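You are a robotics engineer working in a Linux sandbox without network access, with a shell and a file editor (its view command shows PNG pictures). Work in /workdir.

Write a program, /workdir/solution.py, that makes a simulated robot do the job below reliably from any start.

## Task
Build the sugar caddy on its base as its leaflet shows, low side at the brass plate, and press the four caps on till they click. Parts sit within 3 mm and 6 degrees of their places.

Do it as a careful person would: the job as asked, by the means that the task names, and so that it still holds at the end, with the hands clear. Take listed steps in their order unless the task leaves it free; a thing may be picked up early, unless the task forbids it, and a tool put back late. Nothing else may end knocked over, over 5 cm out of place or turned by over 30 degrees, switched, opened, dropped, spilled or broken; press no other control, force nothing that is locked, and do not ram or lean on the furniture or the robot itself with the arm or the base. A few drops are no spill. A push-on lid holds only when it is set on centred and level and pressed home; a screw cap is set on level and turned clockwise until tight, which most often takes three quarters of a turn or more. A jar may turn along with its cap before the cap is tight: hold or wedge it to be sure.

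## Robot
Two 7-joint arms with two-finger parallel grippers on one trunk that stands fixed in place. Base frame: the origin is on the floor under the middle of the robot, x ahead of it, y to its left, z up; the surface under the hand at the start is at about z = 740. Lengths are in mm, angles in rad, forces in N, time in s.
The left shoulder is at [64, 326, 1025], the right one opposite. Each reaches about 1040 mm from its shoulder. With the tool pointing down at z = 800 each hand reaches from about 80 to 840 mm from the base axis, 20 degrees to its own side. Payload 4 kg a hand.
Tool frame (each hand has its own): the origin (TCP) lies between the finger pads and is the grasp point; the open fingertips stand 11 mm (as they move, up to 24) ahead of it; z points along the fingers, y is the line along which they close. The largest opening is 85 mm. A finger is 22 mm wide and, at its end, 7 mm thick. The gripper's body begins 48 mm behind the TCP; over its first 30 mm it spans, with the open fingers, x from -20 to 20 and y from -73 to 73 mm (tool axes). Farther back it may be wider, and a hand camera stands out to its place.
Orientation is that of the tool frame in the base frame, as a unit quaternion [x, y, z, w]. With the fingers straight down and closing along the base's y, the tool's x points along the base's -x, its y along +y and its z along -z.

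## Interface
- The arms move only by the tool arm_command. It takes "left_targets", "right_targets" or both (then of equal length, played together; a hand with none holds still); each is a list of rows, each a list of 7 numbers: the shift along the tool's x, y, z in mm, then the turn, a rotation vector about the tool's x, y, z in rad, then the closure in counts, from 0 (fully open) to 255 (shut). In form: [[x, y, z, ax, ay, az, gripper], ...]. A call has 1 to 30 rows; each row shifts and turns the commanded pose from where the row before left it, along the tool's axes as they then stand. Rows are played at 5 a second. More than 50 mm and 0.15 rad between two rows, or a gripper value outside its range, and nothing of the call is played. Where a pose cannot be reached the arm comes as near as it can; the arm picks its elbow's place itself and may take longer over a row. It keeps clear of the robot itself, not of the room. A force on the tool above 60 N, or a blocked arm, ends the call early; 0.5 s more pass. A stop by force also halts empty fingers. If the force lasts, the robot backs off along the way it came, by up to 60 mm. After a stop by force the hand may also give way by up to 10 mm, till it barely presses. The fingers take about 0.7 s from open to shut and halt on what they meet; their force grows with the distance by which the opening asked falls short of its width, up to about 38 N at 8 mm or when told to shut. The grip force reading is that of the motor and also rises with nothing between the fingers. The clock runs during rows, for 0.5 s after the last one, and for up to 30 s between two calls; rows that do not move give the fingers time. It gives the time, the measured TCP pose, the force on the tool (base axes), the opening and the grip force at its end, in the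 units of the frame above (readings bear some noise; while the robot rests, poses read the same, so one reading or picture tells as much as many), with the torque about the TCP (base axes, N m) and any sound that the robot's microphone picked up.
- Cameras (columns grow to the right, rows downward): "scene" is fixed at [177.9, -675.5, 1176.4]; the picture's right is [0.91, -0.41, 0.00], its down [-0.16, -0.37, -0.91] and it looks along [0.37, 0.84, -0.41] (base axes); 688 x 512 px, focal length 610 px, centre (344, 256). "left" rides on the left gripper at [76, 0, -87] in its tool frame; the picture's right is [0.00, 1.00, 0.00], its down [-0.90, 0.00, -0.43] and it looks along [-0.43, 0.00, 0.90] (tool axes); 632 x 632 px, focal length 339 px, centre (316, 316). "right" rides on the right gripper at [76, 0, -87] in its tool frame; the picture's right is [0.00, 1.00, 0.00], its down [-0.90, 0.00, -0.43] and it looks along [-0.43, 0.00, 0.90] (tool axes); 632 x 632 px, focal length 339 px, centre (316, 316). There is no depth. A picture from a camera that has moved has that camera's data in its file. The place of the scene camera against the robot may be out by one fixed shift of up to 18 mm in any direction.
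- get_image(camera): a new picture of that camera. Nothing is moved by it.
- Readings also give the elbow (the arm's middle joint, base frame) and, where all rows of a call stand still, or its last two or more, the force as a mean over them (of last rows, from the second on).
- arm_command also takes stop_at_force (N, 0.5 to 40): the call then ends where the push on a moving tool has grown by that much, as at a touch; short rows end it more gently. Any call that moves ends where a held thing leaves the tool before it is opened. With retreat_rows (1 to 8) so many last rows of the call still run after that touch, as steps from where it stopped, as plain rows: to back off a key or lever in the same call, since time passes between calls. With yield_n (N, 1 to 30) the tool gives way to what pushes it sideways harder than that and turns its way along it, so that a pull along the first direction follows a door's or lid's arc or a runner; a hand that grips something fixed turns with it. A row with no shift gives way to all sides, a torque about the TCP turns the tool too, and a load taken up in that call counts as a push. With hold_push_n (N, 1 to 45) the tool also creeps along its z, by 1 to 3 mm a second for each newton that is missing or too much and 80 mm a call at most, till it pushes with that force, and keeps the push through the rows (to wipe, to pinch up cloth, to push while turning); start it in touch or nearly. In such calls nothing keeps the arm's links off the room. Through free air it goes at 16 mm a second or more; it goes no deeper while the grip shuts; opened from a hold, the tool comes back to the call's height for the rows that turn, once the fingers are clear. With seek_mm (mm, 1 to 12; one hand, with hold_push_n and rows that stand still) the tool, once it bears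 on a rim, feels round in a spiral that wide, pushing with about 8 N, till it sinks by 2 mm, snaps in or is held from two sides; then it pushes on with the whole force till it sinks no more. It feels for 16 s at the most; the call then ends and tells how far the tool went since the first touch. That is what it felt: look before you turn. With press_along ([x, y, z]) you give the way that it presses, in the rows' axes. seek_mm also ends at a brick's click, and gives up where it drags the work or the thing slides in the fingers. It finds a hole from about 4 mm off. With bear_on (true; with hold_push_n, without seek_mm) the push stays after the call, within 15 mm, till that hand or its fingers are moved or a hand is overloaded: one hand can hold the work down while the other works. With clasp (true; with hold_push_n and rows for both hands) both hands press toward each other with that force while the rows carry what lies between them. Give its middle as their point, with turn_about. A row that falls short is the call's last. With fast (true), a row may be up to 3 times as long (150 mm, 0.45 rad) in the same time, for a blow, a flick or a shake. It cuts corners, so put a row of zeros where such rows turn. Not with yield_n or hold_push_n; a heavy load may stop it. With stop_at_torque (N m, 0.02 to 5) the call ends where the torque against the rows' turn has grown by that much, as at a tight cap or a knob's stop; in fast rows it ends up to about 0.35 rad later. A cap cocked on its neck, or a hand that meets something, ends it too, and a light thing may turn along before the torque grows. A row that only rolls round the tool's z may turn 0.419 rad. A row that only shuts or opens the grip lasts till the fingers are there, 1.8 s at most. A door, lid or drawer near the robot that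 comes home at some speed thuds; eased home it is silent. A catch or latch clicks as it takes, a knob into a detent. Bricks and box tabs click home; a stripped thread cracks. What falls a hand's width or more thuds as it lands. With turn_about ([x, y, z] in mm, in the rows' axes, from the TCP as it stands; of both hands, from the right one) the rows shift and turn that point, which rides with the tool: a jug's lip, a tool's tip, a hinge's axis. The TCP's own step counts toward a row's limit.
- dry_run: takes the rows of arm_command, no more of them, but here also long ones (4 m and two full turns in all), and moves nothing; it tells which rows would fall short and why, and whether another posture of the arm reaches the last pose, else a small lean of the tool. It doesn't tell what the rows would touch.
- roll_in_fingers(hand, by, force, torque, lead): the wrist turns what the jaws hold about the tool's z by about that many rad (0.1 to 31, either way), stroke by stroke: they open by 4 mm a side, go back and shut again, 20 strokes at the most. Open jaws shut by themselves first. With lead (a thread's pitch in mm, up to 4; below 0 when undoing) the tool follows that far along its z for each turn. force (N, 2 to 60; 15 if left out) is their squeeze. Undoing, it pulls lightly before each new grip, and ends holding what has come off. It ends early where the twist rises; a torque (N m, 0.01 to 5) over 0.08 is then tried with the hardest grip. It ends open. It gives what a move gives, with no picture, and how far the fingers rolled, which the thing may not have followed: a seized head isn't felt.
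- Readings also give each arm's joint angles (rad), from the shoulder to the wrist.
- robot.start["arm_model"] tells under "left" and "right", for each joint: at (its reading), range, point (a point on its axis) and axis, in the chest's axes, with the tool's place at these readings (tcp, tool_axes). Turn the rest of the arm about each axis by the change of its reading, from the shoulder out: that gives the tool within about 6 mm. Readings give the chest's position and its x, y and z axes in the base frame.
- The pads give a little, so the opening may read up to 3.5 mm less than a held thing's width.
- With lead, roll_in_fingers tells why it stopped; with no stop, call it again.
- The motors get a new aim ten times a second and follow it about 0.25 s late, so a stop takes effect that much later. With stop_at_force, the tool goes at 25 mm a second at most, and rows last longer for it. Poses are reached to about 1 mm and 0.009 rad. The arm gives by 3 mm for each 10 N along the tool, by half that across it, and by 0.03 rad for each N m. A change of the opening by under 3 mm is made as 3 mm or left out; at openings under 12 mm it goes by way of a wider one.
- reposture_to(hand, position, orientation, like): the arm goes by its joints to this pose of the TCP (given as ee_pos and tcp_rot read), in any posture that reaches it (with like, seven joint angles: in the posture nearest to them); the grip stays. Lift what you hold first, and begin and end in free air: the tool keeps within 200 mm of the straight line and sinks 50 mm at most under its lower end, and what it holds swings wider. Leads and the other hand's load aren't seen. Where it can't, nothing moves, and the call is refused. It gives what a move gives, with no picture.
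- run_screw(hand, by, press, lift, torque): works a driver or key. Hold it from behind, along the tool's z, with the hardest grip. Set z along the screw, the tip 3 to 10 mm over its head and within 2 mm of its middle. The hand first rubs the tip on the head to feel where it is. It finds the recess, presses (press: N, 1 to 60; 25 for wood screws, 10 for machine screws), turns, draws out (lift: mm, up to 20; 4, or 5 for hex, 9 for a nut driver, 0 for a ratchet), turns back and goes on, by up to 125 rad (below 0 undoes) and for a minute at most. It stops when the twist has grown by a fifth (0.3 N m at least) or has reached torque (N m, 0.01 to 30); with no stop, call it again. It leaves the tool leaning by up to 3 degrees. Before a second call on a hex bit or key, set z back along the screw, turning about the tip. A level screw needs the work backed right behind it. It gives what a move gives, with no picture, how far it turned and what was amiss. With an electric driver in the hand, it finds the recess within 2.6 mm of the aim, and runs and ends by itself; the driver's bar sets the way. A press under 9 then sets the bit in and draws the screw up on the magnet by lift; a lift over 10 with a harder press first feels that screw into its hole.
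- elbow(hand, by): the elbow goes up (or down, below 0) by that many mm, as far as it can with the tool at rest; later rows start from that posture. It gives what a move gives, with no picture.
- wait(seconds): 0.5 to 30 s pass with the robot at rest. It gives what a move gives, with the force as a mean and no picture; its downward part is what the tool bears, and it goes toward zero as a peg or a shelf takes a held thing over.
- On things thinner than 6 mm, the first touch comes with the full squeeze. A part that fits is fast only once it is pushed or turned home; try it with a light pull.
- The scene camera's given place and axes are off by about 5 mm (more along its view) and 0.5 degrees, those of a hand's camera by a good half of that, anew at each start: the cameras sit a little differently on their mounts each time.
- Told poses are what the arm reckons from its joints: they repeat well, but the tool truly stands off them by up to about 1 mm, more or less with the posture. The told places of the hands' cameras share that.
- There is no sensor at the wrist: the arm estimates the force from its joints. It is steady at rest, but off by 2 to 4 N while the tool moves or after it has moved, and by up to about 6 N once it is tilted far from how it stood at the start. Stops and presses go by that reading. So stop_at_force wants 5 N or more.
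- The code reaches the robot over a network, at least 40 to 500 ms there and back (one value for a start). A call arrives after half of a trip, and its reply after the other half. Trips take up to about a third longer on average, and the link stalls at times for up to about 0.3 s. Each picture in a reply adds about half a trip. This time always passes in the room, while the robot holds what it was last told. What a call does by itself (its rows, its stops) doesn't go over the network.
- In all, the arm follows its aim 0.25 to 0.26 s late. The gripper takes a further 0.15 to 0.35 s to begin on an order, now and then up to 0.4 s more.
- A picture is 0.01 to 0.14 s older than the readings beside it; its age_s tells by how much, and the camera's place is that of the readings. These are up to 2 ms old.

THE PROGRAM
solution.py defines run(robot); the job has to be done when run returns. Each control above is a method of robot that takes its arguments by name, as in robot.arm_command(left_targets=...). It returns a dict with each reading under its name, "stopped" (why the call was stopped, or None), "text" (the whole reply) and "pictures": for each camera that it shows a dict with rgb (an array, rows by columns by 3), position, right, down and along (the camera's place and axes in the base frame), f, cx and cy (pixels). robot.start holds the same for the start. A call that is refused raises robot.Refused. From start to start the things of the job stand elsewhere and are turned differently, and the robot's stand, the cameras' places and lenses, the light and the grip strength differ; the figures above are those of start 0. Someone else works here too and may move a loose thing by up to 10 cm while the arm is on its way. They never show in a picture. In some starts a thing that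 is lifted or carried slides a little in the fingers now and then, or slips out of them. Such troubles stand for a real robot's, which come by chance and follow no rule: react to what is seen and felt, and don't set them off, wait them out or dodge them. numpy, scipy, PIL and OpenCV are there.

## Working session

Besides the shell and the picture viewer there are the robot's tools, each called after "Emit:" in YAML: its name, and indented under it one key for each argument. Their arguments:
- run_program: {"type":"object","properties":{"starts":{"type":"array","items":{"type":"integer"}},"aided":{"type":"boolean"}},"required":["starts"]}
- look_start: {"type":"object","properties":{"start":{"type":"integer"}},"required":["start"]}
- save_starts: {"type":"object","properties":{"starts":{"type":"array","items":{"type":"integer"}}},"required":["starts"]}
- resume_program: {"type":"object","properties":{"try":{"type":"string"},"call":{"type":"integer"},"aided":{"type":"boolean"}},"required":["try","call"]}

Start 0 reads:
t: 0.0
left_ee_pos: [463.6, 284.1, 1066.9]
left_tcp_rot: [-0.001, 1.0, 0.001, 0.001]
left_force: [0.0, 0.0, 0.0]
left_wrist_torque: [0.0, 0.0, 0.0]
left_opening: 85.2
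left_finger_force: 0.0
left_joint angles: [2.353, -0.782, 1.391, 1.552, 0.777, 1.712, 2.244]
left_elbow: [272.9, 529.9, 1327.9]
right_ee_pos: [532.1, -107.3, 981.9]
right_tcp_rot: [-0.001, 1.0, -0.001, -0.001]
right_force: [0.0, 0.0, 0.0]
right_wrist_torque: [0.0, 0.0, 0.0]
right_opening: 85.2
right_finger_force: 0.1
right_joint angles: [0.148, 0.614, -0.524, 1.295, 0.302, 1.312, 2.473]
right_elbow: [297.9, -300.8, 1371.0]
chest position: [0.0, -0.1, 1024.7]
chest axes: [[1.0, 0.0, 0.0], [0.0, 1.0, 0.0], [0.0, 0.0, 1.0]]
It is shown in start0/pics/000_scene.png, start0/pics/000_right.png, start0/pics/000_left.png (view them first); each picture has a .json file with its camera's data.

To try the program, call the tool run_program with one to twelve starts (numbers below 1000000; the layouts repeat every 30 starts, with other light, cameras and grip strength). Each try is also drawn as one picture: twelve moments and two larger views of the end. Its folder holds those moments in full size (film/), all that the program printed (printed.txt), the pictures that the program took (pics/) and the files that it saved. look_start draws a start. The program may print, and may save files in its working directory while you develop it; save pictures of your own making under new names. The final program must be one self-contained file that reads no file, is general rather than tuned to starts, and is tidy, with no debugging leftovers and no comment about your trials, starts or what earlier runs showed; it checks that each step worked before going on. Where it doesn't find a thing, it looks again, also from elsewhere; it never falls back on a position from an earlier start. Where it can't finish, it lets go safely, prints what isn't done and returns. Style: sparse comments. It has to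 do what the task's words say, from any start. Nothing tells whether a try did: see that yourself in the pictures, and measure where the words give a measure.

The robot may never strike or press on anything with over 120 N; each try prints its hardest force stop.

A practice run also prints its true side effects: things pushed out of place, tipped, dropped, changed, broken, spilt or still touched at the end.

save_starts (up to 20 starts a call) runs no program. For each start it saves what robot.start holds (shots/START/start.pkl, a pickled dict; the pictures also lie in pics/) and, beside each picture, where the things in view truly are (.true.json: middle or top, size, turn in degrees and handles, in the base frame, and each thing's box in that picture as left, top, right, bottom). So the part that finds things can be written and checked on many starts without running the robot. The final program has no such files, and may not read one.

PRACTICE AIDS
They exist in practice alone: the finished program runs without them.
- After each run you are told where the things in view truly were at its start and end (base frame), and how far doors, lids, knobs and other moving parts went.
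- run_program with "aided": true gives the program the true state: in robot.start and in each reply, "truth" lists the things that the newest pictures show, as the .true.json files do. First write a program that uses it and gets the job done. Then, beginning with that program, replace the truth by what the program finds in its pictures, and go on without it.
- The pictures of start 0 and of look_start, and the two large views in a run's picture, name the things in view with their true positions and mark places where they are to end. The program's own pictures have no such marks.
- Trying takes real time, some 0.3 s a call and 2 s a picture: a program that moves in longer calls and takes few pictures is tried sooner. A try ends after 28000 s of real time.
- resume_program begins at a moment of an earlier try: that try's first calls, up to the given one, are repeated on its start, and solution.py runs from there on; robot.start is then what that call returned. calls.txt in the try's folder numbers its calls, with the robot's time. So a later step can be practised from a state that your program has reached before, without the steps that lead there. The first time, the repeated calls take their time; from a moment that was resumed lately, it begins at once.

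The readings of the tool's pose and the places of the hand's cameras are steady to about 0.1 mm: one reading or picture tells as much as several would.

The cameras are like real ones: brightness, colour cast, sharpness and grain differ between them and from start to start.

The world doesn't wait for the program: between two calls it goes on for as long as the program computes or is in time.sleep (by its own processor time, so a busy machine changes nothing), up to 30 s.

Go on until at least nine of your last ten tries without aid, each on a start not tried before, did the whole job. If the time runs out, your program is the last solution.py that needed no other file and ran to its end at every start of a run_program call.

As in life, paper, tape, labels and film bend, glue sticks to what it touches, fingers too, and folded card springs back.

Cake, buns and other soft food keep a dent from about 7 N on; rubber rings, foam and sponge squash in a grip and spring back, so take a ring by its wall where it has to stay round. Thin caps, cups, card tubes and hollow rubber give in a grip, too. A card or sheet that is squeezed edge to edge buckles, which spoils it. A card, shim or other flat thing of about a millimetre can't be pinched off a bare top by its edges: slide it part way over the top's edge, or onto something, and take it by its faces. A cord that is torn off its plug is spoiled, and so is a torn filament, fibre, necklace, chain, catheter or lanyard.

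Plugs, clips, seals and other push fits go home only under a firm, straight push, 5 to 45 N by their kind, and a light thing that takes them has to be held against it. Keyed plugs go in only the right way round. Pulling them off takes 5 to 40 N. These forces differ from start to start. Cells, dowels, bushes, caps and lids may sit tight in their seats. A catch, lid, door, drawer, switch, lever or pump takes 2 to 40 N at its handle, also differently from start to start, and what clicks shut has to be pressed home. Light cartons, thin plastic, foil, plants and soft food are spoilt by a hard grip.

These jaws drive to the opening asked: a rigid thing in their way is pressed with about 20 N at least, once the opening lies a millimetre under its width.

```bash
cd /workdir; ls -laR . | head -60; cat start0/pics/*.json; nproc; free -g; python3 -V
```

```text
.:
total 16
drwxr-xr-x  4 agent agent 4096 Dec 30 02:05 .
drwxr-xr-x 22 root  root  4096 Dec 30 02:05 ..
drwxr-xr-x  2 agent agent 4096 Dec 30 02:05 pics
drwxr-xr-x  3 agent agent 4096 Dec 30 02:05 start0

./pics:
total 8
drwxr-xr-x 2 agent agent 4096 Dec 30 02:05 .
drwxr-xr-x 4 agent agent 4096 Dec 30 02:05 ..

./start0:
total 12
drwxr-xr-x 3 agent agent 4096 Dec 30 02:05 .
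drwxr-xr-x 4 agent agent 4096 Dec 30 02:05 ..
drwxr-xr-x 2 agent agent 4096 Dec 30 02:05 pics

./start0/pics:
total 1540
drwxr-xr-x 2 agent agent   4096 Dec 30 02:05 .
drwxr-xr-x 3 agent agent   4096 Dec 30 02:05 ..
-rw-r--r-- 1 agent agent    193 Jan  1  1970 000_left.json
-rw-r--r-- 1 agent agent 509579 Jan  1  1970 000_left.png
-rw-r--r-- 1 agent agent    195 Jan  1  1970 000_right.json
-rw-r--r-- 1 agent agent 482819 Jan  1  1970 000_right.png
-rw-r--r-- 1 agent agent    196 Jan  1  1970 000_scene.json
-rw-r--r-- 1 agent agent 560600 Jan  1  1970 000_scene.png
{"position": [386.7, 283.6, 1153.5], "right": [-0.0014, 1.0, 0.0024], "down": [0.9016, 0.0002, 0.4326], "along": [0.4326, 0.0027, -0.9016], "f": 339.3, "cx": 316.0, "cy": 316.0, "age_s": 0.095}{"position": [456.3, -107.3, 1069.0], "right": [-0.0014, 1.0, -0.0001], "down": [0.9031, 0.0013, 0.4294], "along": [0.4294, 0.0004, -0.9031], "f": 339.3, "cx": 316.0, "cy": 316.0, "age_s": 0.098}{"position": [177.9, -675.5, 1176.4], "right": [0.9142, -0.4053, 0.0], "down": [-0.1649, -0.372, -0.9135], "along": [0.3703, 0.8351, -0.4069], "f": 609.7, "cx": 344.0, "cy": 256.0, "age_s": 0.088}2
               total        used        free      shared  buff/cache   available
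Mem:               3           0           3           0           0           3
Swap:              0           0           0
Python 3.13.15
```

View /workdir/start0/pics/000_scene.png

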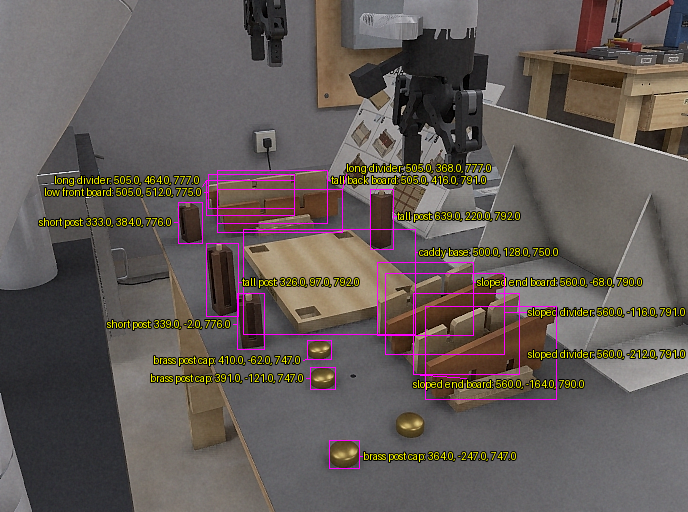

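View /workdir/start0/pics/000_right.png

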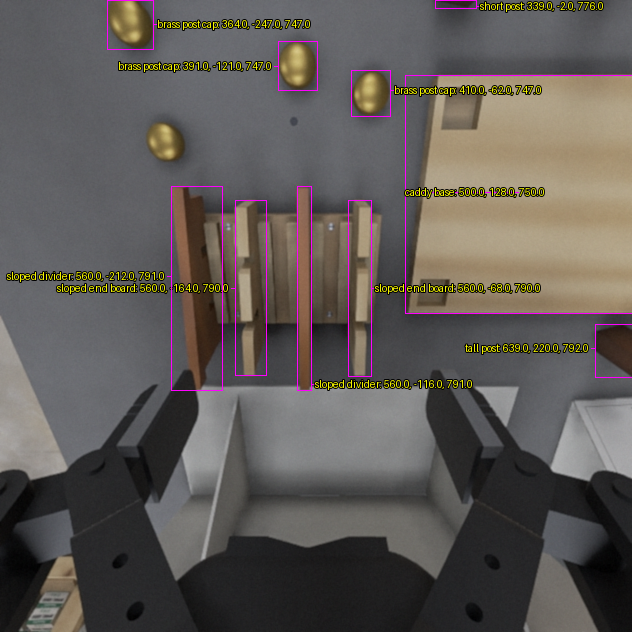

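View /workdir/start0/pics/000_left.png

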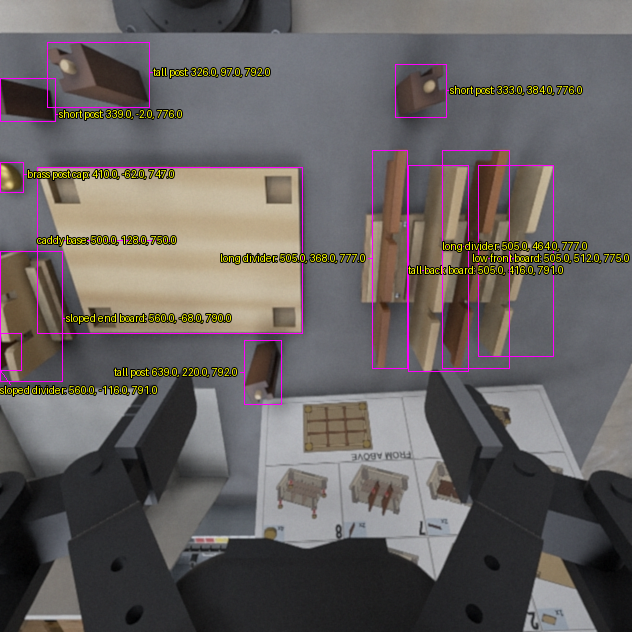

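Emit:
save_starts:
  starts: [0,1,2,3,4,5,6,7,8,9,10,11,12,13,14,15,16,17,18,19]

```text
shots/0: start.pkl, pics/000_scene.true.json, pics/000_right.true.json, pics/000_left.true.json
shots/1: start.pkl, pics/000_scene.true.json, pics/000_right.true.json, pics/000_left.true.json
shots/2: start.pkl, pics/000_scene.true.json, pics/000_right.true.json, pics/000_left.true.json
shots/3: start.pkl, pics/000_scene.true.json, pics/000_right.true.json, pics/000_left.true.json
shots/4: start.pkl, pics/000_scene.true.json, pics/000_right.true.json, pics/000_left.true.json
shots/5: start.pkl, pics/000_scene.true.json, pics/000_right.true.json, pics/000_left.true.json
shots/6: start.pkl, pics/000_scene.true.json, pics/000_right.true.json, pics/000_left.true.json
shots/7: start.pkl, pics/000_scene.true.json, pics/000_right.true.json, pics/000_left.true.json
shots/8: start.pkl, pics/000_scene.true.json, pics/000_right.true.json, pics/000_left.true.json
shots/9: start.pkl, pics/000_scene.true.json, pics/000_right.true.json, pics/000_left.true.json
shots/10: start.pkl, pics/000_scene.true.json, pics/000_right.true.json, pics/000_left.true.json
shots/11: start.pkl, pics/000_scene.true.json, pics/000_right.true.json, pics/000_left.true.json
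shots/12: start.pkl, pics/000_scene.true.json, pics/000_right.true.json, pics/000_left.true.json
shots/13: start.pkl, pics/000_scene.true.json, pics/000_right.true.json, pics/000_left.true.json
shots/14: start.pkl, pics/000_scene.true.json, pics/000_right.true.json, pics/000_left.true.json
shots/15: start.pkl, pics/000_scene.true.json, pics/000_right.true.json, pics/000_left.true.json
shots/16: start.pkl, pics/000_scene.true.json, pics/000_right.true.json, pics/000_left.true.json
shots/17: start.pkl, pics/000_scene.true.json, pics/000_right.true.json, pics/000_left.true.json
shots/18: start.pkl, pics/000_scene.true.json, pics/000_right.true.json, pics/000_left.true.json
shots/19: start.pkl, pics/000_scene.true.json, pics/000_right.true.json, pics/000_left.true.json
```

Emit:
look_start:
  start: 1

```text
t: 0.0
left_ee_pos: [430.5, 413.6, 1072.4]
left_tcp_rot: [-0.001, 1.0, 0.0, 0.001]
left_force: [0.0, 0.0, 0.0]
left_wrist_torque: [0.0, 0.0, 0.0]
left_opening: 85.1
left_finger_force: 0.0
left_joint angles: [0.654, 0.26, 1.14, 1.614, -0.237, 1.421, -2.635]
left_elbow: [156.0, 268.1, 1430.0]
right_ee_pos: [451.1, -88.8, 1079.6]
right_tcp_rot: [-0.001, 1.0, 0.001, 0.001]
right_force: [0.0, 0.0, 0.0]
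right_wrist_torque: [0.0, 0.0, 0.0]
right_opening: 85.1
right_finger_force: 0.1
right_joint angles: [0.363, 0.372, -0.284, 1.304, 0.103, 1.477, 2.503]
right_elbow: [203.0, -281.1, 1416.9]
chest position: [-0.1, 0.1, 1024.7]
chest axes: [[1.0, 0.0, 0.0], [0.0, 1.0, 0.0], [0.0, 0.0, 1.0]]
pictures: runs/002_start1/pics/000_scene.png, runs/002_start1/pics/000_right.png, runs/002_start1/pics/000_left.png
```

```bash
cd /workdir; ls shots/0 shots/0/pics; for c in scene left right; do echo $c; cat shots/0/pics/000_$c.true.json; echo; done; python3 -c "
import pickle
d=pickle.load(open('shots/0/start.pkl','rb'))
for k,v in d.items():
    if k=='pictures':
        for c,p in v.items(): print(c,{a:(b if a!='rgb' else b.shape) for a,b in p.items()})
    else: print(k,repr(v))
"; pip list 2>/dev/null
```

```text
shots/0:
pics
start.pkl

shots/0/pics:
000_left.json
000_left.png
000_left.true.json
000_right.json
000_right.png
000_right.true.json
000_scene.json
000_scene.png
000_scene.true.json
scene
{"time_s": 0.0, "things": [{"name": "caddy base", "centre": [500.0, 128.0, 750.0], "size": [280.0, 200.0, 20.0], "yaw": -90.0, "tilt": 0, "foot_top_z": [740.0, 760.0], "box": [243, 229, 415, 334]}, {"name": "short post", "centre": [333.0, 384.0, 776.0], "size": [28.0, 28.0, 72.0], "yaw": 105.0, "tilt": 0, "foot_top_z": [740.0, 812.0], "box": [178, 202, 202, 243]}, {"name": "short post", "centre": [339.0, -2.0, 776.0], "size": [28.0, 28.0, 72.0], "yaw": 170.0, "tilt": 0, "foot_top_z": [740.0, 812.0], "box": [237, 293, 264, 349]}, {"name": "tall post", "centre": [639.0, 220.0, 792.0], "size": [28.0, 28.0, 104.0], "yaw": 18.0, "tilt": 0, "foot_top_z": [740.0, 844.0], "box": [370, 189, 393, 249]}, {"name": "tall post", "centre": [326.0, 97.0, 792.0], "size": [28.0, 28.0, 104.0], "yaw": -170.0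, "tilt": 0, "foot_top_z": [740.0, 844.0], "box": [206, 243, 238, 316]}, {"name": "low front board", "centre": [505.0, 512.0, 775.0], "size": [217.0, 9.0, 46.0], "yaw": 0.0, "tilt": 0, "foot_top_z": [752.0, 798.0], "box": [208, 174, 294, 208]}, {"name": "tall back board", "centre": [505.0, 416.0, 791.0], "size": [217.0, 9.0, 78.0], "yaw": 0.0, "tilt": 0, "foot_top_z": [752.0, 830.0], "box": [217, 170, 327, 223]}, {"name": "long divider", "centre": [505.0, 464.0, 777.0], "size": [245.0, 9.0, 50.0], "yaw": 0.0, "tilt": 0, "foot_top_z": [752.0, 802.0], "box": [206, 180, 294, 215]}, {"name": "long divider", "centre": [505.0, 368.0, 777.0], "size": [245.0, 9.0, 50.0], "yaw": 0.0, "tilt": 0, "foot_top_z": [752.0, 802.0], "box": [217, 189, 342, 232]}, {"name": "sloped end board", "centre": [560.0, -68.0, 790.0], "size": [137.0, 9.0, 76.0], "yaw": 0.0, "tilt": 0, "foot_top_z": [752.0, 828.0], "box": [377, 262, 473, 335]}, {"name": "sloped end board", "centre": [560.0, -164.0, 790.0], "size": [137.0, 9.0, 76.0], "yaw": 0.0, "tilt": 0, "foot_top_z": [752.0, 828.0], "box": [413, 293, 519, 374]}, {"name": "sloped divider", "centre": [560.0, -116.0, 791.0], "size": [165.0, 9.0, 78.0], "yaw": 0.0, "tilt": 0, "foot_top_z": [752.0, 831.0], "box": [385, 273, 504, 354]}, {"name": "sloped divider", "centre": [560.0, -212.0, 791.0], "size": [165.0, 9.0, 78.0], "yaw": 0.0, "tilt": 0, "foot_top_z": [752.0, 831.0], "box": [425, 306, 556, 399]}, {"name": "brass post cap", "centre": [391.0, -121.0, 747.0], "size": [30.0, 30.0, 14.0], "yaw": -102.0, "tilt": 0, "foot_top_z": [740.0, 754.0], "box": [310, 367, 335, 389]}, {"name": "brass post cap", "centre": [364.0, -247.0, 747.0], "size": [30.0, 30.0, 14.0], "yaw": -174.0, "tilt": 0, "foot_top_z": [740.0, 754.0], "box": [329, 440, 359, 468]}, {"name":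 "brass post cap", "centre": [410.0, -62.0, 747.0], "size": [30.0, 30.0, 14.0], "yaw": -23.0, "tilt": 0, "foot_top_z": [740.0, 754.0], "box": [307, 340, 331, 359]}]}
left
{"time_s": 0.0, "things": [{"name": "caddy base", "centre": [500.0, 128.0, 750.0], "size": [280.0, 200.0, 20.0], "yaw": -90.0, "tilt": 0, "foot_top_z": [740.0, 760.0], "box": [37, 167, 302, 333]}, {"name": "short post", "centre": [333.0, 384.0, 776.0], "size": [28.0, 28.0, 72.0], "yaw": 105.0, "tilt": 0, "foot_top_z": [740.0, 812.0], "box": [395, 64, 446, 117]}, {"name": "short post", "centre": [339.0, -2.0, 776.0], "size": [28.0, 28.0, 72.0], "yaw": 170.0, "tilt": 0, "foot_top_z": [740.0, 812.0], "box": [0, 78, 55, 121]}, {"name": "tall post", "centre": [639.0, 220.0, 792.0], "size": [28.0, 28.0, 104.0], "yaw": 18.0, "tilt": 0, "foot_top_z": [740.0, 844.0], "box": [244, 340, 281, 404]}, {"name": "tall post", "centre": [326.0, 97.0, 792.0], "size": [28.0, 28.0, 104.0], "yaw": -170.0, "tilt": 0, "foot_top_z": [740.0, 844.0], "box": [47, 42, 149, 107]}, {"name": "low front board", "centre": [505.0, 512.0, 775.0], "size": [217.0, 9.0, 46.0], "yaw": 0.0, "tilt": 0, "foot_top_z": [752.0, 798.0], "box": [478, 165, 553, 356]}, {"name": "tall back board", "centre": [505.0, 416.0, 791.0], "size": [217.0, 9.0, 78.0], "yaw": 0.0, "tilt": 0, "foot_top_z": [752.0, 830.0], "box": [408, 165, 468, 371]}, {"name": "long divider", "centre": [505.0, 464.0, 777.0], "size": [245.0, 9.0, 50.0], "yaw": 0.0, "tilt": 0, "foot_top_z": [752.0, 802.0], "box": [442, 150, 509, 368]}, {"name": "long divider", "centre": [505.0, 368.0, 777.0], "size": [245.0, 9.0, 50.0], "yaw": 0.0, "tilt": 0, "foot_top_z": [752.0, 802.0], "box": [372, 150, 407, 368]}, {"name": "sloped end board", "centre": [560.0, -68.0, 790.0], "size": [137.0, 9.0, 76.0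], "yaw": 0.0, "tilt": 0, "foot_top_z": [752.0, 828.0], "box": [0, 251, 62, 381]}, {"name": "sloped end board", "centre": [560.0, -164.0, 790.0], "size": [137.0, 9.0, 76.0], "yaw": 0.0, "tilt": 0, "foot_top_z": [752.0, 828.0]}, {"name": "sloped divider", "centre": [560.0, -116.0, 791.0], "size": [165.0, 9.0, 78.0], "yaw": 0.0, "tilt": 0, "foot_top_z": [752.0, 831.0], "box": [0, 333, 21, 370]}, {"name": "sloped divider", "centre": [560.0, -212.0, 791.0], "size": [165.0, 9.0, 78.0], "yaw": 0.0, "tilt": 0, "foot_top_z": [752.0, 831.0]}, {"name": "brass post cap", "centre": [391.0, -121.0, 747.0], "size": [30.0, 30.0, 14.0], "yaw": -102.0, "tilt": 0, "foot_top_z": [740.0, 754.0]}, {"name": "brass post cap", "centre": [364.0, -247.0, 747.0], "size": [30.0, 30.0, 14.0], "yaw": -174.0, "tilt": 0, "foot_top_z": [740.0, 754.0]}, {"name": "brass post cap", "centre": [410.0, -62.0, 747.0], "size": [30.0, 30.0, 14.0], "yaw": -23.0, "tilt": 0, "foot_top_z": [740.0, 754.0], "box": [0, 162, 23, 192]}]}
right
{"time_s": 0.0, "things": [{"name": "caddy base", "centre": [500.0, 128.0, 750.0], "size": [280.0, 200.0, 20.0], "yaw": -90.0, "tilt": 0, "foot_top_z": [740.0, 760.0], "box": [405, 75, 632, 313]}, {"name": "short post", "centre": [333.0, 384.0, 776.0], "size": [28.0, 28.0, 72.0], "yaw": 105.0, "tilt": 0, "foot_top_z": [740.0, 812.0]}, {"name": "short post", "centre": [339.0, -2.0, 776.0], "size": [28.0, 28.0, 72.0], "yaw": 170.0, "tilt": 0, "foot_top_z": [740.0, 812.0], "box": [435, 0, 476, 8]}, {"name": "tall post", "centre": [639.0, 220.0, 792.0], "size": [28.0, 28.0, 104.0], "yaw": 18.0, "tilt": 0, "foot_top_z": [740.0, 844.0], "box": [595, 324, 632, 377]}, {"name": "tall post", "centre": [326.0, 97.0, 792.0], "size": [28.0, 28.0, 104.0], "yaw": -170.0, "tilt": 0, "foot_top_z":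 [740.0, 844.0]}, {"name": "low front board", "centre": [505.0, 512.0, 775.0], "size": [217.0, 9.0, 46.0], "yaw": 0.0, "tilt": 0, "foot_top_z": [752.0, 798.0]}, {"name": "tall back board", "centre": [505.0, 416.0, 791.0], "size": [217.0, 9.0, 78.0], "yaw": 0.0, "tilt": 0, "foot_top_z": [752.0, 830.0]}, {"name": "long divider", "centre": [505.0, 464.0, 777.0], "size": [245.0, 9.0, 50.0], "yaw": 0.0, "tilt": 0, "foot_top_z": [752.0, 802.0]}, {"name": "long divider", "centre": [505.0, 368.0, 777.0], "size": [245.0, 9.0, 50.0], "yaw": 0.0, "tilt": 0, "foot_top_z": [752.0, 802.0]}, {"name": "sloped end board", "centre": [560.0, -68.0, 790.0], "size": [137.0, 9.0, 76.0], "yaw": 0.0, "tilt": 0, "foot_top_z": [752.0, 828.0], "box": [348, 200, 371, 376]}, {"name": "sloped end board", "centre": [560.0, -164.0, 790.0], "size": [137.0, 9.0, 76.0], "yaw": 0.0, "tilt": 0, "foot_top_z": [752.0, 828.0], "box": [235, 200, 266, 375]}, {"name": "sloped divider", "centre": [560.0, -116.0, 791.0], "size": [165.0, 9.0, 78.0], "yaw": 0.0, "tilt": 0, "foot_top_z": [752.0, 831.0], "box": [297, 186, 311, 390]}, {"name": "sloped divider", "centre": [560.0, -212.0, 791.0], "size": [165.0, 9.0, 78.0], "yaw": 0.0, "tilt": 0, "foot_top_z": [752.0, 831.0], "box": [171, 186, 222, 390]}, {"name": "brass post cap", "centre": [391.0, -121.0, 747.0], "size": [30.0, 30.0, 14.0], "yaw": -102.0, "tilt": 0, "foot_top_z": [740.0, 754.0], "box": [278, 41, 317, 90]}, {"name": "brass post cap", "centre": [364.0, -247.0, 747.0], "size": [30.0, 30.0, 14.0], "yaw": -174.0, "tilt": 0, "foot_top_z": [740.0, 754.0], "box": [107, 0, 153, 49]}, {"name": "brass post cap", "centre": [410.0, -62.0, 747.0], "size": [30.0, 30.0, 14.0], "yaw": -23.0, "tilt": 0, "foot_top_z": [740.0, 754.0], "box": [351, 70, 390, 116]}]}
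stopped None
text 't: 0.0\nleft_ee_pos: [463.6, 284.1, 1066.9]\nleft_tcp_rot: [-0.001, 1.0, 0.001, 0.001]\nleft_force: [0.0, 0.0, 0.0]\nleft_wrist_torque: [0.0, 0.0, 0.0]\nleft_opening: 85.2\nleft_finger_force: 0.0\nleft_joint angles: [2.353, -0.782, 1.391, 1.552, 0.777, 1.712, 2.244]\nleft_elbow: [272.9, 529.9, 1327.9]\nright_ee_pos: [532.1, -107.3, 981.9]\nright_tcp_rot: [-0.001, 1.0, -0.001, -0.001]\nright_force: [0.0, 0.0, 0.0]\nright_wrist_torque: [0.0, 0.0, 0.0]\nright_opening: 85.2\nright_finger_force: 0.1\nright_joint angles: [0.148, 0.614, -0.524, 1.295, 0.302, 1.312, 2.473]\nright_elbow: [297.9, -300.8, 1371.0]\nchest position: [0.0, -0.1, 1024.7]\nchest axes: [[1.0, 0.0, 0.0], [0.0, 1.0, 0.0], [0.0, 0.0, 1.0]]'
t 0.0
left_ee_pos [463.6, 284.1, 1066.9]
left_tcp_rot [-0.001, 1.0, 0.001, 0.001]
left_force [0.0, 0.0, 0.0]
left_wrist_torque [0.0, 0.0, 0.0]
left_opening 85.2
left_finger_force 0.0
left_joint angles [2.353, -0.782, 1.391, 1.552, 0.777, 1.712, 2.244]
left_elbow [272.9, 529.9, 1327.9]
right_ee_pos [532.1, -107.3, 981.9]
right_tcp_rot [-0.001, 1.0, -0.001, -0.001]
right_force [0.0, 0.0, 0.0]
right_wrist_torque [0.0, 0.0, 0.0]
right_opening 85.2
right_finger_force 0.1
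right_joint angles [0.148, 0.614, -0.524, 1.295, 0.302, 1.312, 2.473]
right_elbow [297.9, -300.8, 1371.0]
chest position [0.0, -0.1, 1024.7]
chest axes [[1.0, 0.0, 0.0], [0.0, 1.0, 0.0], [0.0, 0.0, 1.0]]
scene {'position': array([ 177.9, -675.5, 1176.4]), 'right': array([ 0.9142, -0.4053,  0.    ]), 'down': array([-0.1649, -0.372 , -0.9135]), 'along': array([ 0.3703,  0.8351, -0.4069]), 'f': 609.7, 'cx': 344.0, 'cy': 256.0, 'age_s': 0.088, 'rgb': (512, 688, 3)}
right {'position': array([ 456.3, -107.3, 1069. ]), 'right': array([-1.4e-03,  1.0e+00, -1.0e-04]), 'down': array([0.9031, 0.0013, 0.4294]), 'along': array([ 4.294e-01,  4.000e-04, -9.031e-01]), 'f': 339.3, 'cx': 316.0, 'cy': 316.0, 'age_s': 0.098, 'rgb': (632, 632, 3)}
left {'position': array([ 386.7,  283.6, 1153.5]), 'right': array([-0.0014,  1.    ,  0.0024]), 'down': array([9.016e-01, 2.000e-04, 4.326e-01]), 'along': array([ 0.4326,  0.0027, -0.9016]), 'f': 339.3, 'cx': 316.0, 'cy': 316.0, 'age_s': 0.095, 'rgb': (632, 632, 3)}
arm_model {'left': {'at': [2.35305, -0.78138, 1.3905, 1.55073, 0.77685, 1.71164, 2.2438], 'range': [[-3.05433, 3.05433], [-2.19911, 2.19911], [-3.05433, 3.05433], [0.03491, 2.53073], [-3.05433, 3.05433], [-2.04204, 2.04204], [-3.05433, 3.05433]], 'point': [[60.0, 330.0, -128.4], [63.8, 326.2, 0.0], [172.8, 426.8, 149.4], [273.3, 529.5, 303.2], [398.1, 365.9, 336.8], [463.4, 283.9, 351.7], [463.5, 283.9, 184.3]], 'axis': [[0.0, 0.0, -1.0], [0.7093, -0.7049, 0.0], [0.4964, 0.4995, 0.71], [0.6196, 0.369, -0.6928], [0.6178, -0.7737, 0.1405], [0.7813, 0.6242, 0.0017], [0.0014, 0.001, -1.0]], 'slides': [False, False, False, False, False, False, False], 'tcp': [463.7, 284.1, 42.2], 'tool_axes': [[-1.0, -0.0012, -0.0014], [-0.0012, 1.0, 0.001], [0.0014, 0.001, -1.0]]}, 'right': {'at': [0.14888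, 0.61383, -0.52308, 1.29503, 0.30247, 1.31249, 2.47313], 'range': [[-3.05433, 3.05433], [-2.19911, 2.19911], [-3.05433, 3.05433], [0.03491, 2.53073], [-3.05433, 3.05433], [-2.04204, 2.04204], [-3.05433, 3.05433]], 'point': [[60.0, -330.0, -128.4], [60.8, -335.3, 0.0], [181.6, -323.6, 172.0], [298.1, -300.6, 345.8], [452.6, -170.5, 293.9], [532.7, -106.8, 266.6], [532.3, -106.9, 99.2]], 'axis': [[0.0, 0.0, 1.0], [-0.1484, 0.9889, 0.0], [-0.5697, -0.0855, -0.8174], [-0.5324, 0.7961, 0.2878], [-0.7575, -0.5998, 0.2576], [-0.6208, 0.784, -0.0001], [0.0017, 0.0014, 1.0]], 'slides': [False, False, False, False, False, False, False], 'tcp': [532.1, -107.1, -42.9], 'tool_axes': [[-1.0, -0.0012, 0.0017], [-0.0012, 1.0, -0.0014], [-0.0017, -0.0014, -1.0]]}}
```

View /workdir/runs/002_start1/pics/000_scene.png

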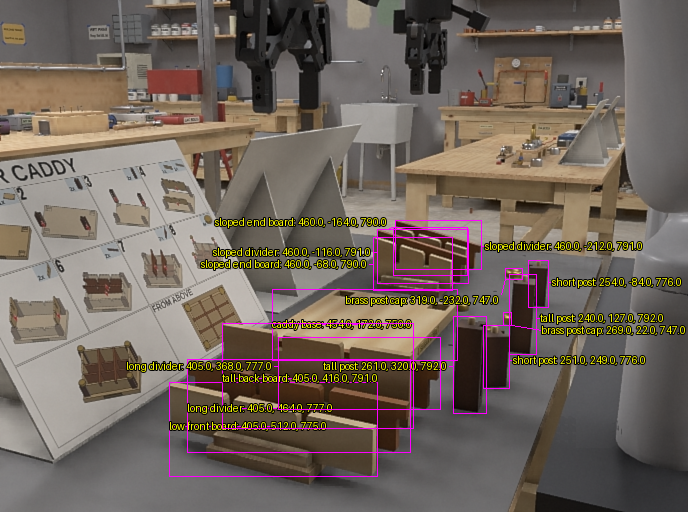

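View /workdir/runs/002_start1/pics/000_left.png

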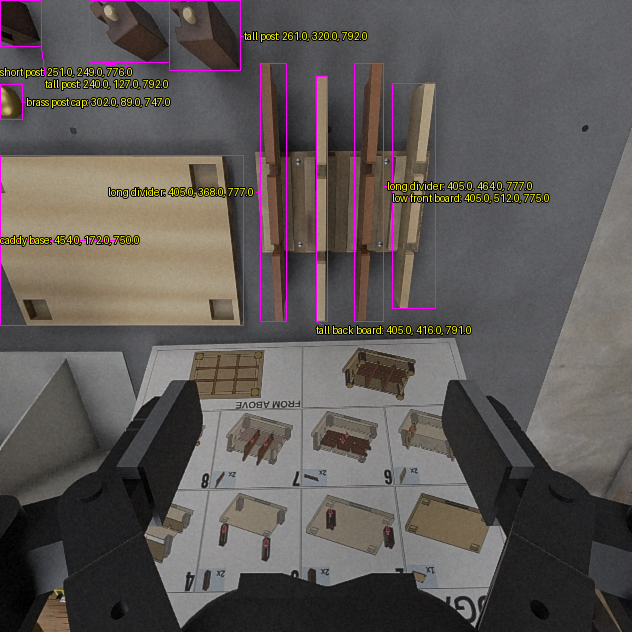

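Emit:
save_starts:
  starts: [20,21,22,23,24,25,26,27,28,29]

```text
shots/20: start.pkl, pics/000_scene.true.json, pics/000_right.true.json, pics/000_left.true.json
shots/21: start.pkl, pics/000_scene.true.json, pics/000_right.true.json, pics/000_left.true.json
shots/22: start.pkl, pics/000_scene.true.json, pics/000_right.true.json, pics/000_left.true.json
shots/23: start.pkl, pics/000_scene.true.json, pics/000_right.true.json, pics/000_left.true.json
shots/24: start.pkl, pics/000_scene.true.json, pics/000_right.true.json, pics/000_left.true.json
shots/25: start.pkl, pics/000_scene.true.json, pics/000_right.true.json, pics/000_left.true.json
shots/26: start.pkl, pics/000_scene.true.json, pics/000_right.true.json, pics/000_left.true.json
shots/27: start.pkl, pics/000_scene.true.json, pics/000_right.true.json, pics/000_left.true.json
shots/28: start.pkl, pics/000_scene.true.json, pics/000_right.true.json, pics/000_left.true.json
shots/29: start.pkl, pics/000_scene.true.json, pics/000_right.true.json, pics/000_left.true.json
```

```bash
cd /workdir; mkdir -p tools view; cat > tools/summ.py <<'E'
import json,pickle,sys
for s in range(30):
    T={}
    for c in ('scene','left','right'):
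        for t in json.load(open(f'shots/{s}/pics/000_{c}.true.json'))['things']:
            T[(t['name'],tuple(t['centre']))]=t
    d=pickle.load(open(f'shots/{s}/start.pkl','rb'))
    print('---',s,'L',d['left_ee_pos'],'R',d['right_ee_pos'],'scene',d['pictures']['scene']['position'],d['pictures']['scene']['f'],d['pictures']['left']['f'],d['pictures']['right']['f'], d['chest position'])
    names=sorted(set(k[0] for k in T))
    for n in names:
        print('  ',n,[(tuple(int(v) for v in t['centre']),int(t['yaw'])) for k,t in T.items() if k[0]==n], set(tuple(t['size']) for k,t in T.items() if k[0]==n))
E
python3 tools/summ.py | head -110
```

```text
--- 0 L [463.6, 284.1, 1066.9] R [532.1, -107.3, 981.9] scene [ 177.9 -675.5 1176.4] 609.7 339.3 339.3 [0.0, -0.1, 1024.7]
   brass post cap [((391, -121, 747), -102), ((364, -247, 747), -174), ((410, -62, 747), -23)] {(30.0, 30.0, 14.0)}
   caddy base [((500, 128, 750), -90)] {(280.0, 200.0, 20.0)}
   long divider [((505, 464, 777), 0), ((505, 368, 777), 0)] {(245.0, 9.0, 50.0)}
   low front board [((505, 512, 775), 0)] {(217.0, 9.0, 46.0)}
   short post [((333, 384, 776), 105), ((339, -2, 776), 170)] {(28.0, 28.0, 72.0)}
   sloped divider [((560, -116, 791), 0), ((560, -212, 791), 0)] {(165.0, 9.0, 78.0)}
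   sloped end board [((560, -68, 790), 0), ((560, -164, 790), 0)] {(137.0, 9.0, 76.0)}
   tall back board [((505, 416, 791), 0)] {(217.0, 9.0, 78.0)}
   tall post [((639, 220, 792), 18), ((326, 97, 792), -170)] {(28.0, 28.0, 104.0)}
--- 1 L [430.5, 413.6, 1072.4] R [451.1, -88.8, 1079.6] scene [  95.2 1038.8 1096.9] 703.4 339.3 339.3 [-0.1, 0.1, 1024.7]
   brass post cap [((302, 89, 747), 19), ((319, -232, 747), 37), ((269, 22, 747), 120)] {(30.0, 30.0, 14.0)}
   caddy base [((454, 172, 750), -90)] {(280.0, 200.0, 20.0)}
   long divider [((405, 464, 777), 0), ((405, 368, 777), 0)] {(245.0, 9.0, 50.0)}
   low front board [((405, 512, 775), 0)] {(217.0, 9.0, 46.0)}
   short post [((254, -84, 776), -76), ((251, 249, 776), -152)] {(28.0, 28.0, 72.0)}
   sloped divider [((460, -116, 791), 0), ((460, -212, 791), 0)] {(165.0, 9.0, 78.0)}
   sloped end board [((460, -68, 790), 0), ((460, -164, 790), 0)] {(137.0, 9.0, 76.0)}
   tall back board [((405, 416, 791), 0)] {(217.0, 9.0, 78.0)}
   tall post [((261, 320, 792), -176), ((240, 127, 792), -82)] {(28.0, 28.0, 104.0)}
--- 2 L [485.4, 243.8, 1005.7] R [438.9, -136.8, 1088.6] scene [  19.9  985.3 1115.9] 703.4 339.3 339.3 [-0.1, 0.1, 1024.8]
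   brass post cap [((276, -196, 747), -15), ((242, -319, 747), -140), ((342, -142, 747), -77)] {(30.0, 30.0, 14.0)}
   caddy base [((430, 100, 750), -90)] {(280.0, 200.0, 20.0)}
   long divider [((405, 414, 777), 0), ((405, 318, 777), 0)] {(245.0, 9.0, 50.0)}
   low front board [((405, 462, 775), 0)] {(217.0, 9.0, 46.0)}
   short post [((451, 270, 776), 86), ((227, 3, 776), 40)] {(28.0, 28.0, 72.0)}
   sloped divider [((460, -166, 791), 0), ((460, -262, 791), 0)] {(165.0, 9.0, 78.0)}
   sloped end board [((460, -118, 790), 0), ((460, -214, 790), 0)] {(137.0, 9.0, 76.0)}
   tall back board [((405, 366, 791), 0)] {(217.0, 9.0, 78.0)}
   tall post [((258, 145, 792), 47), ((477, -80, 792), 95)] {(28.0, 28.0, 104.0)}
--- 3 L [424.3, 177.1, 1081.6] R [516.5, -168.6, 1027.8] scene [ -35.2 1193.3 1219.1] 703.4 339.3 339.3 [0.0, -0.1, 1024.8]
   brass post cap [((413, -160, 747), 172), ((452, -266, 747), 92), ((553, -125, 747), -40)] {(30.0, 30.0, 14.0)}
   caddy base [((604, 86, 750), -85)] {(280.0, 200.0, 20.0)}
   long divider [((555, 364, 777), 0), ((555, 268, 777), 0)] {(245.0, 9.0, 50.0)}
   low front board [((555, 412, 775), 0)] {(217.0, 9.0, 46.0)}
   short post [((480, -154, 776), 60), ((392, -273, 776), -29)] {(28.0, 28.0, 72.0)}
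   sloped divider [((610, -216, 791), 0), ((610, -312, 791), 0)] {(165.0, 9.0, 78.0)}
   sloped end board [((610, -168, 790), 0), ((610, -264, 790), 0)] {(137.0, 9.0, 76.0)}
   tall back board [((555, 316, 791), 0)] {(217.0, 9.0, 78.0)}
   tall post [((397, 244, 792), 46), ((357, -58, 792), 105)] {(28.0, 28.0, 104.0)}
--- 4 L [522.0, 150.1, 1011.8] R [509.1, -190.3, 1035.0] scene [ 155.7  906.7 1180.8] 703.4 339.3 339.3 [-0.0, 0.1, 1024.8]
   brass post cap [((286, -82, 747), 5), ((288, -254, 747), -85), ((456, -94, 747), -59)] {(30.0, 30.0, 14.0)}
   caddy base [((487, 98, 750), -86)] {(280.0, 200.0, 20.0)}
   long divider [((455, 364, 777), 0), ((455, 268, 777), 0)] {(245.0, 9.0, 50.0)}
   low front board [((455, 412, 775), 0)] {(217.0, 9.0, 46.0)}
   short post [((324, 159, 776), 162), ((294, 4, 776), -115)] {(28.0, 28.0, 72.0)}
   sloped divider [((510, -216, 791), 0), ((510, -312, 791), 0)] {(165.0, 9.0, 78.0)}
   sloped end board [((510, -168, 790), 0), ((510, -264, 790), 0)] {(137.0, 9.0, 76.0)}
   tall back board [((455, 316, 791), 0)] {(217.0, 9.0, 78.0)}
   tall post [((383, -101, 792), 75), ((344, -343, 792), 111)] {(28.0, 28.0, 104.0)}
--- 5 L [414.7, 199.4, 1080.3] R [499.6, -213.1, 1011.2] scene [    3.2 -1107.8  1177.3] 703.4 339.3 339.3 [0.2, -0.0, 1024.7]
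   brass post cap [((234, -169, 747), -118), ((241, -252, 747), 168), ((320, -161, 747), -132)] {(30.0, 30.0, 14.0)}
   caddy base [((453, 27, 750), 84)] {(280.0, 200.0, 20.0)}
   long divider [((405, 364, 777), 0), ((405, 268, 777), 0)] {(245.0, 9.0, 50.0)}
   low front board [((405, 412, 775), 0)] {(217.0, 9.0, 46.0)}
   short post [((254, 305, 776), 4), ((268, -86, 776), 79)] {(28.0, 28.0, 72.0)}
   sloped divider [((460, -216, 791), 0), ((460, -312, 791), 0)] {(165.0, 9.0, 78.0)}
   sloped end board [((460, -168, 790), 0), ((460, -264, 790), 0)] {(137.0, 9.0, 76.0)}
   tall back board [((405, 316, 791), 0)] {(217.0, 9.0, 78.0)}
   tall post [((301, 453, 792), -101), ((239, 68, 792), -121)] {(28.0, 28.0, 104.0)}
--- 6 L [449.1, 100.6, 1036.7] R [447.1, -308.8, 1076.0] scene [  83.3  740.6 1263.1] 599.8 339.3 339.3 [-0.0, -0.0, 1024.8]
   brass post cap [((291, -187, 747), -24), ((272, -253, 747), -153), ((364, -250, 747), -86)] {(30.0, 30.0, 14.0)}
   caddy base [((505, -12, 750), -91)] {(280.0, 200.0, 20.0)}
   long divider [((455, 264, 777), 0), ((455, 168, 777), 0)] {(245.0, 9.0, 50.0)}
   low front board [((455, 312, 775), 0)] {(217.0, 9.0, 46.0)}
   short post [((497, -210, 776), 7), ((288, 211, 776), -127)] {(28.0, 28.0, 72.0)}
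   sloped divider [((510, -316, 791), 0), ((510, -412, 791), 0)] {(165.0, 9.0, 78.0)}
   sloped end board [((510, -268, 790), 0), ((510, -364, 790), 0)] {(137.0, 9.0, 76.0)}
   tall back board [((455, 216, 791), 0)] {(217.0, 9.0, 78.0)}
   tall post [((309, 74, 792), 157), ((418, -193, 792), 140)] {(28.0, 28.0, 104.0)}
--- 7 L [471.3, 271.0, 1073.9] R [433.6, -153.2, 1056.7] scene [ -76.6  831.1 1241.2] 703.4 339.3 339.3 [-0.0, -0.0, 1024.8]
   brass post cap [((483, -132, 747), -166), ((375, -200, 747), 38), ((420, -131, 747), 155)] {(30.0, 30.0, 14.0)}
   caddy base [((573, 77, 750), 79)] {(280.0, 200.0, 20.0)}
   long divider [((555, 414, 777), 0), ((555, 318, 777), 0)] {(245.0, 9.0, 50.0)}
   low front board [((555, 462, 775), 0)] {(217.0, 9.0, 46.0)}
   short post [((450, 272, 776), -26), ((399, 65, 776), 69)] {(28.0, 28.0, 72.0)}
   sloped divider [((610, -166, 791), 0), ((610, -262, 791), 0)] {(165.0, 9.0, 78.0)}
   sloped end board [((610, -118, 790), 0), ((610, -214, 790), 0)] {(137.0, 9.0, 76.0)}
   tall back board [((555, 366, 791), 0)] {(217.0, 9.0, 78.0)}
   tall post [((366, 184, 792), 179), ((417, 212, 792), -76)] {(28.0, 28.0, 104.0)}
--- 8 L [489.8, 235.0, 1037.4] R [508.2, -192.7, 1045.1] scene [ 211.3  991.8 1293.1] 678.2 339.3 339.3 [0.1, 0.0, 1024.7]
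   brass post cap [((328, -330, 747), -90), ((360, -186, 747), -120), ((319, -125, 747), -11)] {(30.0, 30.0, 14.0)}
   caddy base [((493, 74, 750), -83)] {(280.0, 200.0, 20.0)}
   long divider [((455, 414, 777), 0), ((455, 318, 777), 0)] {(245.0, 9.0, 50.0)}
   low front board [((455, 462, 775), 0)] {(217.0, 9.0, 46.0)}
   short post [((277, 140, 776), 157), ((265, -126, 776), -130)] {(28.0, 28.0, 72.0)}
   sloped divider [((510, -166, 791), 0), ((510, -262, 791), 0)] {(165.0, 9.0, 78.0)}
   sloped end board [((510, -118, 790), 0), ((510, -214, 790), 0)] {(137.0, 9.0, 76.0)}
   tall back board [((455, 366, 791), 0)] {(217.0, 9.0, 78.0)}
   tall post [((337, -29, 792), -152), ((287, 309, 792), 155)] {(28.0, 28.0, 104.0)}
--- 9 L [519.6, 159.2, 1022.9] R [504.0, -346.5, 995.7] scene [  47.6 -827.5 1192.1] 703.4 339.3 339.3 [0.0, 0.1, 1024.9]
   brass post cap [((350, -177, 747), -1), ((386, -102, 747), -155), ((294, -244, 747), 141)] {(30.0, 30.0, 14.0)}
   caddy base [((484, 98, 750), -86)] {(280.0, 200.0, 20.0)}
   long divider [((455, 364, 777), 0), ((455, 268, 777), 0)] {(245.0, 9.0, 50.0)}
   low front board [((455, 412, 775), 0)] {(217.0, 9.0, 46.0)}
   short post [((290, 259, 776), 9), ((301, 122, 776), 110)] {(28.0, 28.0, 72.0)}
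   sloped divider [((510, -216, 791), 0), ((510, -312, 791), 0)] {(165.0, 9.0, 78.0)}
   sloped end board [((510, -168, 790), 0), ((510, -264, 790), 0)] {(137.0, 9.0, 76.0)}
   tall back board [((455, 316, 791), 0)] {(217.0, 9.0, 78.0)}
   tall post [((273, -110, 792), -82), ((329, 48, 792), 137)] {(28.0, 28.0, 104.0)}
--- 10 L [511.8, 182.7, 1042.5] R [487.5, -239.4, 1047.6] scene [ 108.7  832.4 1240.6] 613.7 339.3 339.3 [-0.0, 0.1, 1024.8]
   brass post cap [((406, -39, 747), 5), ((453, -250, 747), -117), ((385, -152, 747), 109)] {(30.0, 30.0, 14.0)}
   caddy base [((620, 21, 750), -87)] {(280.0, 200.0, 20.0)}
   long divider [((555, 314, 777), 0), ((555, 218, 777), 0)] {(245.0, 9.0, 50.0)}
   low front board [((555, 362, 775), 0)] {(217.0, 9.0, 46.0)}
   short post [((414, 146, 776), 155), ((444, 92, 776), 39)] {(28.0, 28.0, 72.0)}
   sloped divider [((610, -266, 791), 0), ((610, -362, 791), 0)] {(165.0, 9.0, 78.0)}
   sloped end board [((610, -218, 790), 0), ((610, -314, 790), 0)] {(137.0, 9.0, 76.0)}
   tall back board [((555, 266, 791), 0)] {(217.0, 9.0, 78.0)}
   tall post [((386, 254, 792), -6), ((691, -161, 792), -109)] {(28.0, 28.0, 104.0)}Traceback (most recent call last):
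  File "/workdir/tools/summ.py", line 8, in <module>
    print('---',s,'L',d['left_ee_pos'],'R',d['right_ee_pos'],'scene',d['pictures']['scene']['position'],d['pictures']['scene']['f'],d['pictures']['left']['f'],d['pictures']['right']['f'], d['chest position'])
    ~~~~~^^^^^^^^^^^^^^^^^^^^^^^^^^^^^^^^^^^^^^^^^^^^^^^^^^^^^^^^^^^^^^^^^^^^^^^^^^^^^^^^^^^^^^^^^^^^^^^^^^^^^^^^^^^^^^^^^^^^^^^^^^^^^^^^^^^^^^^^^^^^^^^^^^^^^^^^^^^^^^^^^^^^^^^^^^^^^^^^^^^^^^^^^^^^^^^^^^^^^^^
BrokenPipeError: [Errno 32] Broken pipe
```

```bash
cd /workdir; cat > tools/mont.py <<'E'
import sys,cv2,numpy as np,pickle
def mont(ims,cols,w=None):
    if w: ims=[cv2.resize(i,(w,int(i.shape[0]*w/i.shape[1])),interpolation=cv2.INTER_AREA) for i in ims]
    h=max(i.shape[0] for i in ims); ww=max(i.shape[1] for i in ims)
    rows=(len(ims)+cols-1)//cols
    M=np.zeros((rows*h,cols*ww,3),np.uint8)
    for k,i in enumerate(ims): M[k//cols*h:k//cols*h+i.shape[0],k%cols*ww:k%cols*ww+i.shape[1]]=i
    return M
if __name__=='__main__':
    for part in range(2):
        ims=[]
        for s in range(part*15,part*15+15):
            d=pickle.load(open(f'shots/{s}/start.pkl','rb'))
            i=np.ascontiguousarray(d['pictures']['scene']['rgb'][:,:,::-1]); cv2.putText(i,str(s),(10,40),0,1.4,(0,255,255),3); ims.append(i)
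        cv2.imwrite(f'view/scenes{part}.png',mont(ims,4,480))
E
python3 tools/mont.py
```

```text
(no output)
```

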